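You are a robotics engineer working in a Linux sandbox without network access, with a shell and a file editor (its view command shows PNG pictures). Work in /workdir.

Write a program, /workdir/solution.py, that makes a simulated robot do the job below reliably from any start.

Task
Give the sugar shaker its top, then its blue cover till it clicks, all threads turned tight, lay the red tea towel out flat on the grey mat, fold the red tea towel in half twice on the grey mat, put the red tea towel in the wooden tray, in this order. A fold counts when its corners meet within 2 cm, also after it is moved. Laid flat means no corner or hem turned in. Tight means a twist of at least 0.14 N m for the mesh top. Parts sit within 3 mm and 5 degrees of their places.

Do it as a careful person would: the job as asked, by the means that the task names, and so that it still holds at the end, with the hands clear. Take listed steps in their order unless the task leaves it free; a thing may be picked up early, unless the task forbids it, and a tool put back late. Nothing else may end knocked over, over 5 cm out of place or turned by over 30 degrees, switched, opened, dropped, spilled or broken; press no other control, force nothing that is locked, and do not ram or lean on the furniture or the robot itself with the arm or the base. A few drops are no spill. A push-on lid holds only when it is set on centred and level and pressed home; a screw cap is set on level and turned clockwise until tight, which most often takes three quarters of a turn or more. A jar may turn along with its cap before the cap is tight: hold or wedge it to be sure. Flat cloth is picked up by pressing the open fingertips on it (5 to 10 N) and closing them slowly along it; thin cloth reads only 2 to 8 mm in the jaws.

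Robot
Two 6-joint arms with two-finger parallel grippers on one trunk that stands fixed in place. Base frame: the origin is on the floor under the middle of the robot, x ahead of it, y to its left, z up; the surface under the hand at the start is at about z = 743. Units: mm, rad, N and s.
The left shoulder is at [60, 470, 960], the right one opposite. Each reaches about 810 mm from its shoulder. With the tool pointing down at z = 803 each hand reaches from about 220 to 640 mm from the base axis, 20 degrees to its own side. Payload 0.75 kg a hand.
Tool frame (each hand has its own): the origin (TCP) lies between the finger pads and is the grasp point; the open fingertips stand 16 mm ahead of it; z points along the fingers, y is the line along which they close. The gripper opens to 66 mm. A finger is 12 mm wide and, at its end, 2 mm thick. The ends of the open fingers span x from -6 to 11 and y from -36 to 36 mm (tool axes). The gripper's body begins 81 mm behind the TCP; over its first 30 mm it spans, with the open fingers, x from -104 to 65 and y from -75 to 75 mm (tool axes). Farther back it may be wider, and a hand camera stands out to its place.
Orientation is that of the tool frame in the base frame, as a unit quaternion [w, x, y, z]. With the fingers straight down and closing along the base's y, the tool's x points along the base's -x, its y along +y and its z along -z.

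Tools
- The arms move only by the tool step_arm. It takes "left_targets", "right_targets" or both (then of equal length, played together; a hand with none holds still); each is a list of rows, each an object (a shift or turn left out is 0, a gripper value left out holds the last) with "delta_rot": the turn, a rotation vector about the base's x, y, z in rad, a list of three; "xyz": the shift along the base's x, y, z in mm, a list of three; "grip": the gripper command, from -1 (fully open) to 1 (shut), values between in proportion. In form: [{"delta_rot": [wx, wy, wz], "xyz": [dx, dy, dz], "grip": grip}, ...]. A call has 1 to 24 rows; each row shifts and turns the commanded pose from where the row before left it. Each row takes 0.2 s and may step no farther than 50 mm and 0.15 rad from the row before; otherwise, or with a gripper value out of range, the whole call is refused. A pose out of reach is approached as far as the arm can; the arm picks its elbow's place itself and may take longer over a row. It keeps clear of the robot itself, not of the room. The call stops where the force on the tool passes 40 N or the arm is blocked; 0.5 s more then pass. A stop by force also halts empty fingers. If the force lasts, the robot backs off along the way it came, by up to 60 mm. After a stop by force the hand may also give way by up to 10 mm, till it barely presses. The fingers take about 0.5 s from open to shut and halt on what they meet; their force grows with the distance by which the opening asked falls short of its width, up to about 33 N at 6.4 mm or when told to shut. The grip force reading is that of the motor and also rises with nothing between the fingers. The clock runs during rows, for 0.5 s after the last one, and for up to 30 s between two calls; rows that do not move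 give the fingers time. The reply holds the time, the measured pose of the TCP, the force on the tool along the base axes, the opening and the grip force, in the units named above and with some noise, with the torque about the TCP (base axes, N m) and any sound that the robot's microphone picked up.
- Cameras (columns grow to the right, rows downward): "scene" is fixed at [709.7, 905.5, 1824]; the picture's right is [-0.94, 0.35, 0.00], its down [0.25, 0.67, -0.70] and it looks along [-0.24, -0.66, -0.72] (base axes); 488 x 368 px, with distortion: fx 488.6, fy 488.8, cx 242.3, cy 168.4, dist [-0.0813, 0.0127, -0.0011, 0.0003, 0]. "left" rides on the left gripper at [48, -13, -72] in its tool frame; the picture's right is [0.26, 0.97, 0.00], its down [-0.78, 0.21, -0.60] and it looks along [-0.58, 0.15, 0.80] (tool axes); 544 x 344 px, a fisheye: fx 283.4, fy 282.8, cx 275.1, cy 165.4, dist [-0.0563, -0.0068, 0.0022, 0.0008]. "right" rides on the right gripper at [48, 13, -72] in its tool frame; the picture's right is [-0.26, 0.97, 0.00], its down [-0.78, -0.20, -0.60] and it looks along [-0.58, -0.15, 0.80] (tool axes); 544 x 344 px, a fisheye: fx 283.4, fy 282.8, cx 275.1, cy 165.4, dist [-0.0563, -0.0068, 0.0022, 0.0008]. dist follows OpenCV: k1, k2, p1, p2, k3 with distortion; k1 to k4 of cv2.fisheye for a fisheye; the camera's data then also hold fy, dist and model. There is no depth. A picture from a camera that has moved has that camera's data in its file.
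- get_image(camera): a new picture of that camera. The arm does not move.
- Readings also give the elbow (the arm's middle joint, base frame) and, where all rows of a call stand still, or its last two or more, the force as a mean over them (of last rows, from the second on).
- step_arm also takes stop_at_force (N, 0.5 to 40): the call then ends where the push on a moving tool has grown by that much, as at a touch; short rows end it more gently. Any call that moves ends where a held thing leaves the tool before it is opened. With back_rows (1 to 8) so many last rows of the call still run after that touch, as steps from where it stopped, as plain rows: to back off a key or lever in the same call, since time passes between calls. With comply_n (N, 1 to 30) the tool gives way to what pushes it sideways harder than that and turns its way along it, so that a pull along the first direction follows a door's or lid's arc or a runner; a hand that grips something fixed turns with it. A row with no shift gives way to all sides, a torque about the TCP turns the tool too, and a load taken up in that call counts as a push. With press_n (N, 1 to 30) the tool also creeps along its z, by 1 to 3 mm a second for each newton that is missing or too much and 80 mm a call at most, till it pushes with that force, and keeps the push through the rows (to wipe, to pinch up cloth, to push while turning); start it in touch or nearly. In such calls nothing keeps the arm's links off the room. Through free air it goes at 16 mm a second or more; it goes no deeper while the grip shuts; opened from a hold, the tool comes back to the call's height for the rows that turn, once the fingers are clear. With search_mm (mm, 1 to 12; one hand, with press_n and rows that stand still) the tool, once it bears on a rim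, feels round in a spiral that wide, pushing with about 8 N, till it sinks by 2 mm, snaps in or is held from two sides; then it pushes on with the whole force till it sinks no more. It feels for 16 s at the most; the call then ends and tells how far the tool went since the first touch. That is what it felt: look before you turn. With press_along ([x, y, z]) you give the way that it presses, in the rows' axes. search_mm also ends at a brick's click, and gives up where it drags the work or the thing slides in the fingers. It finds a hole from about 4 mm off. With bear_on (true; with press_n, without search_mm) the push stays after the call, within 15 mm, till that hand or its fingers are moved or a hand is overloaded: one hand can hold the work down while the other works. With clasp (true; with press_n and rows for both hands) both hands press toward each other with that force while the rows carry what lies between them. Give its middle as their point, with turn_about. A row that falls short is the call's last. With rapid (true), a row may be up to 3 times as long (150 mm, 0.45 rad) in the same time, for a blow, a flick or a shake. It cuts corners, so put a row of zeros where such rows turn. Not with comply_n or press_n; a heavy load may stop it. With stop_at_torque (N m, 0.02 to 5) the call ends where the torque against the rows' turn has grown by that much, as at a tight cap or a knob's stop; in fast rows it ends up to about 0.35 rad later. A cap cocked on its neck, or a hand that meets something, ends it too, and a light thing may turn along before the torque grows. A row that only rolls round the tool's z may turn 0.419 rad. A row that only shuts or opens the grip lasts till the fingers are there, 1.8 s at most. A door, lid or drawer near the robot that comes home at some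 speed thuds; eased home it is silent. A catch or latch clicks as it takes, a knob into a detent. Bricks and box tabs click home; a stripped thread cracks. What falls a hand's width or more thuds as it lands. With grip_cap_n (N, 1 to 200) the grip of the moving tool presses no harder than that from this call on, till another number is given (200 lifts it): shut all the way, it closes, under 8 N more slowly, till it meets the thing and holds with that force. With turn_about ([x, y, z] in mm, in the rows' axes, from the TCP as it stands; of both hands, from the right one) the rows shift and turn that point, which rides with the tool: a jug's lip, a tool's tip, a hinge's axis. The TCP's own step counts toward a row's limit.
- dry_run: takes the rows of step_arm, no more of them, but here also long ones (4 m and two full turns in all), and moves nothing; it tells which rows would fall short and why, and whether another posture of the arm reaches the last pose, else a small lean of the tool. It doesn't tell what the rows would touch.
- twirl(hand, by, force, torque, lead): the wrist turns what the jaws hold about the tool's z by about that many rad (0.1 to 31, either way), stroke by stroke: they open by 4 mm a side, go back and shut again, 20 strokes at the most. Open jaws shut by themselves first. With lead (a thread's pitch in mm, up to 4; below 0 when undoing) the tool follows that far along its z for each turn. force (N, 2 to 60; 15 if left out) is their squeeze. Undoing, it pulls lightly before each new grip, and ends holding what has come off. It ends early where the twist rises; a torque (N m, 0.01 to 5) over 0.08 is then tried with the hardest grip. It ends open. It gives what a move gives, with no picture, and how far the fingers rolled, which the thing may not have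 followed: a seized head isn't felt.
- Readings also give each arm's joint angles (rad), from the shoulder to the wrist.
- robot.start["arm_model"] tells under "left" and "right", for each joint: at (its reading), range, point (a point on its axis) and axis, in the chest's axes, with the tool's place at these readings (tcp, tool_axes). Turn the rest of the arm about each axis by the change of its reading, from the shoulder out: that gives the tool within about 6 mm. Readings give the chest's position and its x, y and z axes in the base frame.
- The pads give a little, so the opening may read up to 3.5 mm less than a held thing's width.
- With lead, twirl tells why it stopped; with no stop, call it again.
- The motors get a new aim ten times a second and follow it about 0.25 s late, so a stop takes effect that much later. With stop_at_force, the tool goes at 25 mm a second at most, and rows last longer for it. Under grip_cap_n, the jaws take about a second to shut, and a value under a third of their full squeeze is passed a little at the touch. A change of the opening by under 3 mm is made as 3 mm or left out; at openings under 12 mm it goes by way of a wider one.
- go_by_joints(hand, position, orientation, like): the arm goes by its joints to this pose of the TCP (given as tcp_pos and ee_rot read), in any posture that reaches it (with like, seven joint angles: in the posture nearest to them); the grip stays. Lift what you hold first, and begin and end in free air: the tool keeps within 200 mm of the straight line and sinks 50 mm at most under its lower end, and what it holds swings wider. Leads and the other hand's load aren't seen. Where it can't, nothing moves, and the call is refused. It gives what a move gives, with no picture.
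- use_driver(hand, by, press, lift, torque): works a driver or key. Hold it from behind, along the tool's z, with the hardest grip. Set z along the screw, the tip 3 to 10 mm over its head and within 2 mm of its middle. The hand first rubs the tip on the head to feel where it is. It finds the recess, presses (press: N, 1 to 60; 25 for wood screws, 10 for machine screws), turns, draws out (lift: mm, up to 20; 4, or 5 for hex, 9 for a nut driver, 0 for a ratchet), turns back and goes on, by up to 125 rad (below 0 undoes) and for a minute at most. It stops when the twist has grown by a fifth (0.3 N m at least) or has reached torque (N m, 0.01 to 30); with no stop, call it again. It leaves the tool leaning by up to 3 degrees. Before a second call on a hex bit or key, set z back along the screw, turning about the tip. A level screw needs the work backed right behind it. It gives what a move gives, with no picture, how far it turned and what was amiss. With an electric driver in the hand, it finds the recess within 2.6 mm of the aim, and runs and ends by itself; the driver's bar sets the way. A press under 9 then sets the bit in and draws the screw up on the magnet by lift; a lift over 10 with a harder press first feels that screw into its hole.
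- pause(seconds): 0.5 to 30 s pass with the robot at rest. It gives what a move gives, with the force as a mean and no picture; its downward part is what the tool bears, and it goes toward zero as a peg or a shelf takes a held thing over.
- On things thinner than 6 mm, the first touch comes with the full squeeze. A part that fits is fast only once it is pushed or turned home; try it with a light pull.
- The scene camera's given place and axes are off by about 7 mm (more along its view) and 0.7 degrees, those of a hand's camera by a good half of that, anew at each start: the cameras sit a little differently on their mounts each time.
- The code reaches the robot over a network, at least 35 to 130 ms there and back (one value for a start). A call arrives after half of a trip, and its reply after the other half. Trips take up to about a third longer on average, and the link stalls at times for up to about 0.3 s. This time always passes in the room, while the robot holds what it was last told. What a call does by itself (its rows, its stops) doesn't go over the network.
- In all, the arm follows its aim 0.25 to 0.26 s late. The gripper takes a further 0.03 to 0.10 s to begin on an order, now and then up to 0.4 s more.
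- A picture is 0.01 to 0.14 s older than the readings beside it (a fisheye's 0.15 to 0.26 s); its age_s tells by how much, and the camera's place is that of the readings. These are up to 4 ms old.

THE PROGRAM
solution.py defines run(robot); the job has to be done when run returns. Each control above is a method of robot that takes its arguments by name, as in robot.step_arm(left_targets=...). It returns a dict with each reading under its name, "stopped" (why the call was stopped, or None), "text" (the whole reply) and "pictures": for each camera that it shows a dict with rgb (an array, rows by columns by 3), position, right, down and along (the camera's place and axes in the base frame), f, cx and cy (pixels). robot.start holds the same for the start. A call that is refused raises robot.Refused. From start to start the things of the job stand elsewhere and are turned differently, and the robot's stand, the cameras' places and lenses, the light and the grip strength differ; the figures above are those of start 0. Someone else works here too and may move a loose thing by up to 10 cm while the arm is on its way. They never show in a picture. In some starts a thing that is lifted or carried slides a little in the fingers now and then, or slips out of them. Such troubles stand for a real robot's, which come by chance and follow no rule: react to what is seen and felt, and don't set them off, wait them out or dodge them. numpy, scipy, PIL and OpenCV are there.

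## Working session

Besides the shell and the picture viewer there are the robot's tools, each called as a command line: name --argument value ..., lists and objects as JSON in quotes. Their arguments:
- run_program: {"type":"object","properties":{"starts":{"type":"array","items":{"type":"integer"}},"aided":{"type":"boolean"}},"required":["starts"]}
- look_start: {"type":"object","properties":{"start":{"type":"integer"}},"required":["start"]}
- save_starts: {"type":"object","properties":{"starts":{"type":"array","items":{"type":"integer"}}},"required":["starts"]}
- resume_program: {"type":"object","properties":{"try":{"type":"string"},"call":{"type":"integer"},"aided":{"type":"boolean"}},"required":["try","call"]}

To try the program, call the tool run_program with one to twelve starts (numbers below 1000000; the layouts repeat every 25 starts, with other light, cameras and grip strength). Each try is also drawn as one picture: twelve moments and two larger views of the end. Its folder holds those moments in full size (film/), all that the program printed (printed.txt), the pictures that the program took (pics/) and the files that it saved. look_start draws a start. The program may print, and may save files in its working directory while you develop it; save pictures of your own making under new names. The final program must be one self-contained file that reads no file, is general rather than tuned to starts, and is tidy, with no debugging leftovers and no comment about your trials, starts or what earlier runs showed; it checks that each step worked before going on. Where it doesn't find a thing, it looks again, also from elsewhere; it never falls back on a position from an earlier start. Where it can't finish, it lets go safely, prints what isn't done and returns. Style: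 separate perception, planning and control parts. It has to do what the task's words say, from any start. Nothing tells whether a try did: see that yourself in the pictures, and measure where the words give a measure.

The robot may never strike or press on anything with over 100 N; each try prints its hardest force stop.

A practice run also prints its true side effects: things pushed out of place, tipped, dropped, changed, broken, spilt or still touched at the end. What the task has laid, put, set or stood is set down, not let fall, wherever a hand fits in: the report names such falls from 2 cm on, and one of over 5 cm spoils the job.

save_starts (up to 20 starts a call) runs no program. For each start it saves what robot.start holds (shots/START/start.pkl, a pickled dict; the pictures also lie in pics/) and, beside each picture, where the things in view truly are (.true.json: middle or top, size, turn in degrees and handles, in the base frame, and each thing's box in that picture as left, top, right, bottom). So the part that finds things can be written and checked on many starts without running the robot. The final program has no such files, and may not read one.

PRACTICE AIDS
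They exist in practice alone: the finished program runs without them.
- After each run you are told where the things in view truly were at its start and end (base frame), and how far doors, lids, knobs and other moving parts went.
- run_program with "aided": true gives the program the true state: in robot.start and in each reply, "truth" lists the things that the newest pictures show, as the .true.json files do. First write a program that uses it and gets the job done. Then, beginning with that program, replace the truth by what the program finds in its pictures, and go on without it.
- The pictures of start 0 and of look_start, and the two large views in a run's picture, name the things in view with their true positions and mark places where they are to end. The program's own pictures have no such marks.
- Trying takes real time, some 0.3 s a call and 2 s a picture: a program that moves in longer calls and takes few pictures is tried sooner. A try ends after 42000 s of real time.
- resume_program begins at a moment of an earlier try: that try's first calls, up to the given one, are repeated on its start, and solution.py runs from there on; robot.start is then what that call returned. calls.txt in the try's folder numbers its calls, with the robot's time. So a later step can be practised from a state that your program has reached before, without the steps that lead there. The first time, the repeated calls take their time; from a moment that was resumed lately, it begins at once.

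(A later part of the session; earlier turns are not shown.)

```bash
cd /workdir && sed -n 135,386p src/65_shaker.py; grep -n "^def \|^class \|    def " src/10_camera.py src/30_part_vision.py
```

```text
    corner = np.array([min(far[0], mat[0] + 160), mat[1] + SIDE[arm.hand] * 205, max(near[2], far[2])])
    if (far[1] - corner[1]) * (near[1] - corner[1]) > 0:
        corner = (near + far) / 2
    for lean in np.arange(0.0, 1.15, 0.05):
        ends = [arm.bearing(near) + SIDE[arm.hand] * 0.7 * (lean > 0.5), arm.bearing(far)]
        route = [(place, tool_pose(np.zeros(3), azimuth, lean))
                 for place, azimuth in zip((near, corner, far), np.linspace(*ends, 3))]
        if all(arm.reaches(shifted(grasp_pose(part, *station), z * UP)) for station in route for z in (0, 45)):
            return route if near is foot else route[::-1]
    raise Failure(f"the {part.name} is out of reach")


def move_part(rig, part, foot, goal):
    """Carries a part low over the table and sets it down."""
    hand = nearest_hand(rig, max((foot, goal), key=lambda place: abs(place[1])))
    arm = rig.arms[hand]
    retire(rig, [other(hand)])
    rise(rig, [hand], 890.0)
    first, *route = carrying_route(rig, arm, part, foot, goal)
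    seat = grip_part(rig, hand, part, *first)
    carry_part(rig, hand, part, shifted(arm.pose, CARRY_HEIGHT * UP), speed=100.0)
    carry_part(rig, hand, part, [holding(axes, seat, place + CARRY_HEIGHT * UP) for place, axes in route], speed=150.0, rest=3)
    set_down(rig, hand, part, seat_in_hand(rig, hand, part, seat)[0], goal)


def put_back(rig):
    """Lowers what a hand still holds onto whatever is under it, lets go and lifts the hands."""
    for arm in sorted(rig.arms.values(), key=lambda arm: (holds_part(arm), -arm.pose[2, 2])):
        if holds_part(arm) and not holds_part(rig.arms[other(arm.hand)]):
            for _ in range(3):
                before = arm.position[2]
                rig.hold_still([arm.hand], [None] * 12, press_n=5.0, press_along=[0.0, 0.0, -1.0])
                if before - arm.position[2] < 4:
                    break
            rig.move({arm.hand: arm.pose})
        if arm.opening < FULL_OPENING - 3:
            rig.hold_still([arm.hand], [OPEN])
        if arm.position[2] < 890:
            rig.move({arm.hand: shifted(arm.pose, -60 * arm.pose[:3, 2])}, speed=100.0)
    rise(rig, HANDS, 900.0)


def persist(rig, step, tries, recover=put_back):
    """Runs a step until it works; the step is told how many tries have failed."""
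    for count in range(tries):
        try:
            return step(count)
        except Failure as failure:
            print("Setback:", failure)
            recover(rig)
            if count == tries - 1:
                raise


def fetch_part(rig, parts, goal, hints=()):
    """Finds one of the parts and stands it at the goal; gives which it is, its foot and where it was found."""
    found, hints = [], list(hints)

    def step(count):
        if count:
            hints[:0] = [arm.position for arm in rig.arms.values() if abs(arm.position[1]) < 560] + found[-1:]
        part, foot = find_part(rig, parts, hints)
        found.append(foot)
        if length((foot - goal)[:2]) > 12:
            move_part(rig, part, foot, foot_at(rig, part, goal))
            foot = foot_at(rig, part, goal)
        return part, foot, found[0]

    return persist(rig, step, 4)


# ======================================================================================
# Planning: assembling the shaker
# ======================================================================================

WOUND_BACK = -2.75
TIGHT_TORQUE = 0.3
SCREWING_LIFT = 48.0
DRIFT_PER_NEWTON = 0.38


def work_place(rig):
    """A place on the mat that both hands reach from straight above."""
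    return np.array([rig.calibration.mat[0] - MAT_SIZE[0] / 2 + 55, 0.0, MAT_Z])


def staging_place(rig, hand):
    mat = rig.calibration.mat
    return np.array([work_place(rig)[0] + 50, np.clip(SIDE[hand] * 150, mat[1] - 195, mat[1] + 195), MAT_Z])


def upright(arm, point):
    return tool_pose(np.zeros(3), arm.bearing(point))


def return_part(rig, hand, part, seat, foot):
    """Takes a part that is held over the shaker back to where it stood."""
    arm = rig.arms[hand]
    if holds_part(arm):
        high = MAT_Z + COVER_ON_TOP.level + 40
        rig.move({hand: [holding(arm.pose, seat, at_height(place, high)) for place in (carry(arm.pose, seat), foot)]
                  + [holding(arm.pose, seat, foot + CARRY_HEIGHT * UP)]}, speed=150.0)


def set_on(rig, hand, part, foot, base, base_foot, roll=0.0):
    """Takes a part from straight above and sets it centred on the base part; gives its foot in the tool's frame."""
    arm = rig.arms[hand]
    seat = grip_part(rig, hand, part, foot, upright(arm, foot), roll)
    axes, mouth = arm.pose, base_foot + base.height * UP
    sideways = axes[:3, 1] * np.sign(axes[:3, 1] @ (foot - mouth))
    try:
        carry_part(rig, hand, part, holding(axes, seat, at_height(foot, mouth[2] + 30)), speed=150.0)
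        cameras = []
        for side in (1, -1):
            carry_part(rig, hand, part, holding(axes, seat, mouth + 35 * UP + 68 * side * sideways - 8 * axes[:3, 0]),
                       speed=150.0, rest=3)
            cameras.append(rig.look(hand))
            cameras[-1].mask(carry(arm.pose, seat) + [32 * level_direction(angle) + z * UP for angle in np.arange(0, 6.2, 0.4)
                                                      for z in (-3, part.height + 3)])
        mouth = measure_part(cameras, base, base_foot, (8, 8, 1.5))[:3, 3] + base.height * UP
        carry_part(rig, hand, part, holding(axes, seat, mouth + 25 * UP), speed=120.0, rest=3)
        seat, tilt = seat_in_hand(rig, hand, part, seat)
        if tilt > 0.14 or length(seat[:2]) > 5:
            raise Failure(f"the {part.name} slid in the fingers")
    except Failure:
        return_part(rig, hand, part, seat, foot)
        raise
    rig.settle({hand: holding(axes, seat, mouth + 8 * UP)}, tolerance=1.0, speed=60.0)
    rig.move({hand: holding(axes, seat, mouth - 4 * UP)}, speed=30.0)
    return seat


def steady_can(rig, helper, axis):
    """Takes the lifted can from the side; gives the poses by which the hand can leave again."""
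    grip = frame(at_height(axis, MAT_Z + SCREWING_LIFT + 36), facing(helper, np.zeros(3), 1.5)[:3, :3])
    grip = shifted(grip, -4 * grip[:3, 2])
    ready = shifted(grip, -85 * grip[:3, 2])
    away = shifted(ready, [0, SIDE[helper] * 60, 110])
    rig.move({helper: [away, ready]}, grip=OPEN, speed=240.0)
    rig.settle({helper: shifted(grip, -50 * grip[:3, 2])}, tolerance=2.0, speed=100.0)
    rig.move({helper: grip}, speed=80.0)
    rig.hold_still([helper], [SHUT, None])
    return [ready, away]


def screwing_stroke(rig, hand, seat):
    """Takes a new hold of the top and turns it; gives its foot in the tool's frame and whether it is tight."""
    arm = rig.arms[hand]
    foot, place = carry(arm.pose, seat), arm.position
    rig.hold_still([hand], [OPEN])
    rig.roll(hand, WOUND_BACK - arm.joints[5])
    rig.move({hand: frame(place, arm.pose[:3, :3])}, speed=50.0, rest=2)
    foot = measure_part([rig.look(hand, hide_arms=False)], TOP, foot, (3, 3, 5, 0.04, 0.04))[:3, 3]
    rig.settle({hand: grasp_pose(TOP, foot, upright(arm, foot)[:3, :3] @ turn(WOUND_BACK * UP))}, tolerance=2.0, speed=50.0)
    seat = carry(inverse(arm.pose), foot) * [1, 0, 1]
    rig.hold_still([hand], [SHUT, None])
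    if not holds_part(arm):
        raise Failure("the fingers missed the mesh top")
    rig.roll(hand, -2 * WOUND_BACK, 0.15, stop_at_torque=TIGHT_TORQUE / 2)
    for _ in range(40):
        if arm.moment[2] > TIGHT_TORQUE or arm.joints[5] > -WOUND_BACK - 0.1:
            break
        rig.roll(hand, 0.03)
    return seat, arm.moment[2] > TIGHT_TORQUE


def screw_on_top(rig, base, foot, hints):
    """Starts the top on the standing can, lifts both, and turns it tight while the other hand holds the can."""
    hand, helper = "right", "left"
    arm, staging = rig.arms[hand], staging_place(rig, hand)
    if base is CAN:
        seat = set_on(rig, hand, TOP, fetch_part(rig, [TOP], staging, hints)[1], CAN, foot, WOUND_BACK)
    else:
        retire(rig, [helper])
        seat = grip_part(rig, hand, TOP, foot, upright(arm, foot), WOUND_BACK)
    rig.hold_still([hand], [None] * 3, press_n=6.0)
    rig.roll(hand, -2 * WOUND_BACK, 0.25, press_n=6.0)
    carry_part(rig, hand, TOP, shifted(arm.pose, SCREWING_LIFT * UP), speed=80.0, rest=2)
    way_out = steady_can(rig, helper, carry(arm.pose, seat))
    caught, tight = holds_part(rig.arms[helper]), False
    for _ in range(3 * caught):
        seat, tight = screwing_stroke(rig, hand, seat)
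        if tight:
            break
    rig.hold_still([helper], [OPEN])
    rig.move({helper: way_out})
    if not caught:
        return_part(rig, hand, TOP, seat, staging)
    if not tight:
        raise Failure("the mesh top did not screw tight")
    foot = foot_at(rig, TOP_ON_CAN, foot)
    set_down(rig, hand, TOP, seat_in_hand(rig, hand, TOP, seat)[0], foot)
    pose = measure_part([rig.look(hand)], TOP, foot, (4, 4, 5, 0.04, 0.04))
    if pose[2, 3] > foot[2] + 4.5:
        raise Failure("the mesh top does not sit down on the can")
    return foot_at(rig, TOP_ON_CAN, pose[:3, 3])


def press_till_click(rig, hand, foot):
    """Presses the cover's middle with two fingertips, harder and harder, till it is heard to click."""
    arm, face = rig.arms[hand], foot + COVER.height * UP
    axes, outward = upright(arm, face), level_direction(arm.bearing(face))
    rig.settle({hand: tip_pose(face + 12 * UP, axes)}, grip=grip_for(30.0), speed=80.0)
    rig.move({hand: tip_pose(face - UP, axes)}, speed=40.0)
    for force in (10.0, 15.0, 20.0, 25.0, 30.0):
        rows = [{"xyz": (-DRIFT_PER_NEWTON * 5.0 / 2 * outward).tolist()}] * 2 + [{"xyz": [0.0, 0.0, 0.0]}] * 3
        rig.send({hand: rows}, press_n=force)
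        if rig.sounds:
            break
    rig.move({hand: arm.pose})
    rig.move({hand: shifted(arm.pose, 25 * UP)}, speed=80.0)
    rig.hold_still([hand], [OPEN])


def click_on_cover(rig, base, foot):
    hand = "left"
    arm = rig.arms[hand]
    if base is TOP_ON_CAN:
        cover = fetch_part(rig, [COVER], staging_place(rig, hand))[1]
        rig.sounds.clear()
        seat = set_on(rig, hand, COVER, cover, TOP, foot)
    else:
        retire(rig, [other(hand)])
        rig.sounds.clear()
        seat = grip_part(rig, hand, COVER._replace(grip_depth=22.0), foot, upright(arm, foot), 1.2)
    rig.hold_still([hand], [None] * 4, press_n=8.0)
    foot = foot_at(rig, COVER_ON_TOP, carry(arm.pose, seat))
    rig.move({hand: arm.pose})
    release_part(rig, hand, COVER)
    if not rig.sounds:
        foot = measure_part([rig.look(hand)], COVER, foot + UP, (4, 4, 5, 0.04, 0.04))[:3, 3]
        press_till_click(rig, hand, foot)
    if not rig.sounds:
        raise Failure("the blue cover did not click")
    return foot_at(rig, COVER_ON_TOP, foot)


def assemble_shaker(rig):
    """Assembles the shaker on the mat and stands it where its can was found."""
    place = work_place(rig)
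    _, can, home = fetch_part(rig, [CAN], place)

    def shaker(parts, foot, count):
        """Its uppermost part and that part's foot; after a setback it is looked for and brought back."""
        return fetch_part(rig, parts, place, [place])[:2] if count else (parts[0], foot)

    try:
        top = persist(rig, lambda count: screw_on_top(rig, *shaker([CAN, TOP_ON_CAN], can, count),
                                                      [staging_place(rig, "right")] * (count > 0) + [home]), 4)
        persist(rig, lambda count: click_on_cover(rig, *shaker([TOP_ON_CAN, COVER_ON_TOP], top, count)), 4)
    finally:
        fetch_part(rig, [COVER_ON_TOP, TOP_ON_CAN, CAN], home, [place])
src/10_camera.py:6:class Camera:
src/10_camera.py:9:    def __init__(self, picture):
src/10_camera.py:20:    def position(self):
src/10_camera.py:23:    def placed(self, pose):
src/10_camera.py:28:    def _fisheye_gain(self, angle):
src/10_camera.py:32:    def _radial_terms(self, xy):
src/10_camera.py:40:    def project(self, points):
src/10_camera.py:52:    def rays(self, pixels):
src/10_camera.py:67:    def on_plane(self, pixels, z):
src/10_camera.py:71:    def sees(self, pixels):
src/10_camera.py:75:    def mask(self, points):
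src/10_camera.py:80:    def mask_fingers(self, tool, opening):
src/10_camera.py:88:    def mask_balls(self, centres, radii):
src/10_camera.py:96:def disc(radius):
src/10_camera.py:100:def sample(image, pixels):
src/10_camera.py:109:class Grid:
src/10_camera.py:112:    def __init__(self, area, step):
src/10_camera.py:117:    def cell(self, points):
src/10_camera.py:121:    def place(self, cells):
src/10_camera.py:124:    def view(self, camera, z):
src/10_camera.py:130:def table_white(camera):
src/10_camera.py:140:def peak_offsets(scores):
src/10_camera.py:148:def picture_normals(camera, points, tangents, outward):
src/10_camera.py:160:def best_rectangle(grid, inside, outside, size, rim, angles):
src/10_camera.py:177:def find_mat(cameras):
src/10_camera.py:192:def mat_frame(mat):
src/10_camera.py:196:def mat_edges(camera, mat, reach):
src/10_camera.py:221:def finger_edges(camera, hand, reach):
src/10_camera.py:241:class Calibration:
src/10_camera.py:249:    def __init__(self, chains, seats):
src/10_camera.py:255:    def correction(self, hand, joints):
src/10_camera.py:260:    def mount(self, name):
src/10_camera.py:263:    def seat(self, hand):
src/10_camera.py:267:    def corrected(self, name, camera, joints):
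src/10_camera.py:271:    def fit(self, shots):
src/10_camera.py:279:        def misses(values):
src/30_part_vision.py:23:class PartView:
src/30_part_vision.py:28:    def __init__(self, camera, part):
src/30_part_vision.py:36:    def slope(self, blur):
src/30_part_vision.py:42:    def rim_arcs(self, feet, density):
src/30_part_vision.py:52:    def wall_lines(self, feet, density):
src/30_part_vision.py:63:    def agreement(self, places, blur_mm, density):
src/30_part_vision.py:78:    def face(self, feet):
src/30_part_vision.py:89:def part_scores(views, places, blur_mm, density):
src/30_part_vision.py:94:def spot_part(cameras, part, area):
src/30_part_vision.py:107:def fit_part(cameras, part, guess, spread):
src/30_part_vision.py:125:def match_parts(cameras, parts, target):
```

```bash
cd /workdir && sed -n 96,176p src/10_camera.py; grep -h -o "heard.*" runs/034_*/log.txt | cut -c1-80 | sort | uniq -c
```

```text
def disc(radius):
    return cv2.getStructuringElement(cv2.MORPH_ELLIPSE, (2 * int(radius) + 1,) * 2)


def sample(image, pixels):
    """Interpolated values of an image at pixels of any array shape; 0 outside of it."""
    pixels = np.asarray(pixels, np.float32)
    flat = np.clip(pixels.reshape(-1, 2), -9, 9999)
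    padded = np.vstack([flat, np.zeros((-len(flat) % 512 or (0 if len(flat) else 512), 2), np.float32)])
    values = cv2.remap(image, padded.reshape(-1, 512, 2), None, cv2.INTER_LINEAR)
    return values.reshape(len(padded), -1)[:len(flat)].reshape(pixels.shape[:-1] + image.shape[2:])


class Grid:
    """A level raster over the table: rows run along x, columns along y."""

    def __init__(self, area, step):
        self.origin, self.step = np.array([area[0], area[2]]), step
        self.xy = np.stack(np.meshgrid(np.arange(area[0], area[1], step), np.arange(area[2], area[3], step),
                                       indexing="ij"), -1)

    def cell(self, points):
        """Column and row of points."""
        return ((np.asarray(points)[..., :2] - self.origin) / self.step)[..., ::-1]

    def place(self, cells):
        return np.asarray(cells, float)[..., ::-1] * self.step + self.origin

    def view(self, camera, z):
        """The picture as seen from above on the plane at height z, and where it is valid."""
        pixels = camera.project(np.dstack([self.xy, np.full(self.xy.shape[:2], z)]))
        return sample(camera.rgb, pixels), camera.sees(pixels)


def table_white(camera):
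    """The colour in which this picture shows the bare table."""
    colours, valid = Grid(TABLE_AREA, 8.0).view(camera, TABLE_Z)
    colours = colours[valid]
    if len(colours) < 20:
        return np.full(3, 200.0)
    level = colours.min(1)
    return np.maximum(np.median(colours[level >= np.percentile(level, 80)], axis=0), 30.0)


def peak_offsets(scores):
    """For each row, the interpolated index of its highest score, and that score."""
    rows = np.arange(len(scores))
    best = np.clip(scores.argmax(1), 1, scores.shape[1] - 2)
    before, peak, after = scores[rows, best - 1], scores[rows, best], scores[rows, best + 1]
    return best + np.clip(0.5 * (before - after) / np.minimum(before - 2 * peak + after, -1e-6), -0.5, 0.5), peak


def picture_normals(camera, points, tangents, outward):
    """Pixels of outline points and the outline's outward normals in the picture."""
    pixels = camera.project(points)
    along = camera.project(points + tangents) - pixels
    normals = unit(np.stack([-along[:, 1], along[:, 0]], 1))
    return pixels, normals * np.sign(np.sum((camera.project(points + outward) - pixels) * normals, 1))[:, None]


# ======================================================================================
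# Perception: the mat, and calibration on its edges
# ======================================================================================

def best_rectangle(grid, inside, outside, size, rim, angles):
    """The rectangle that best covers one score map and is rimmed by another: x, y, angle, score."""
    reach = int((np.hypot(*size) / 2 + rim) / grid.step) + 1
    local = np.mgrid[-reach:reach + 1, -reach:reach + 1].transpose(1, 2, 0) * grid.step
    best = (0.0, 0.0, 0.0, -np.inf)
    for angle in angles:
        beyond = (np.abs(local @ turn(angle * UP)[:2, :2]) - size / 2).max(2)
        score = 0.0
        for values, kernel in ((inside, beyond < 0), (outside, (beyond > 0) & (beyond < rim))):
            score = score + cv2.filter2D(values.astype(np.float32), -1, (kernel / kernel.sum()).astype(np.float32),
                                         borderType=cv2.BORDER_CONSTANT) / 2
        cell = np.unravel_index(score.argmax(), score.shape)
        if score[cell] > best[3]:
            best = (*grid.xy[cell], angle, score[cell])
    return best


      7 heard: snap 
```

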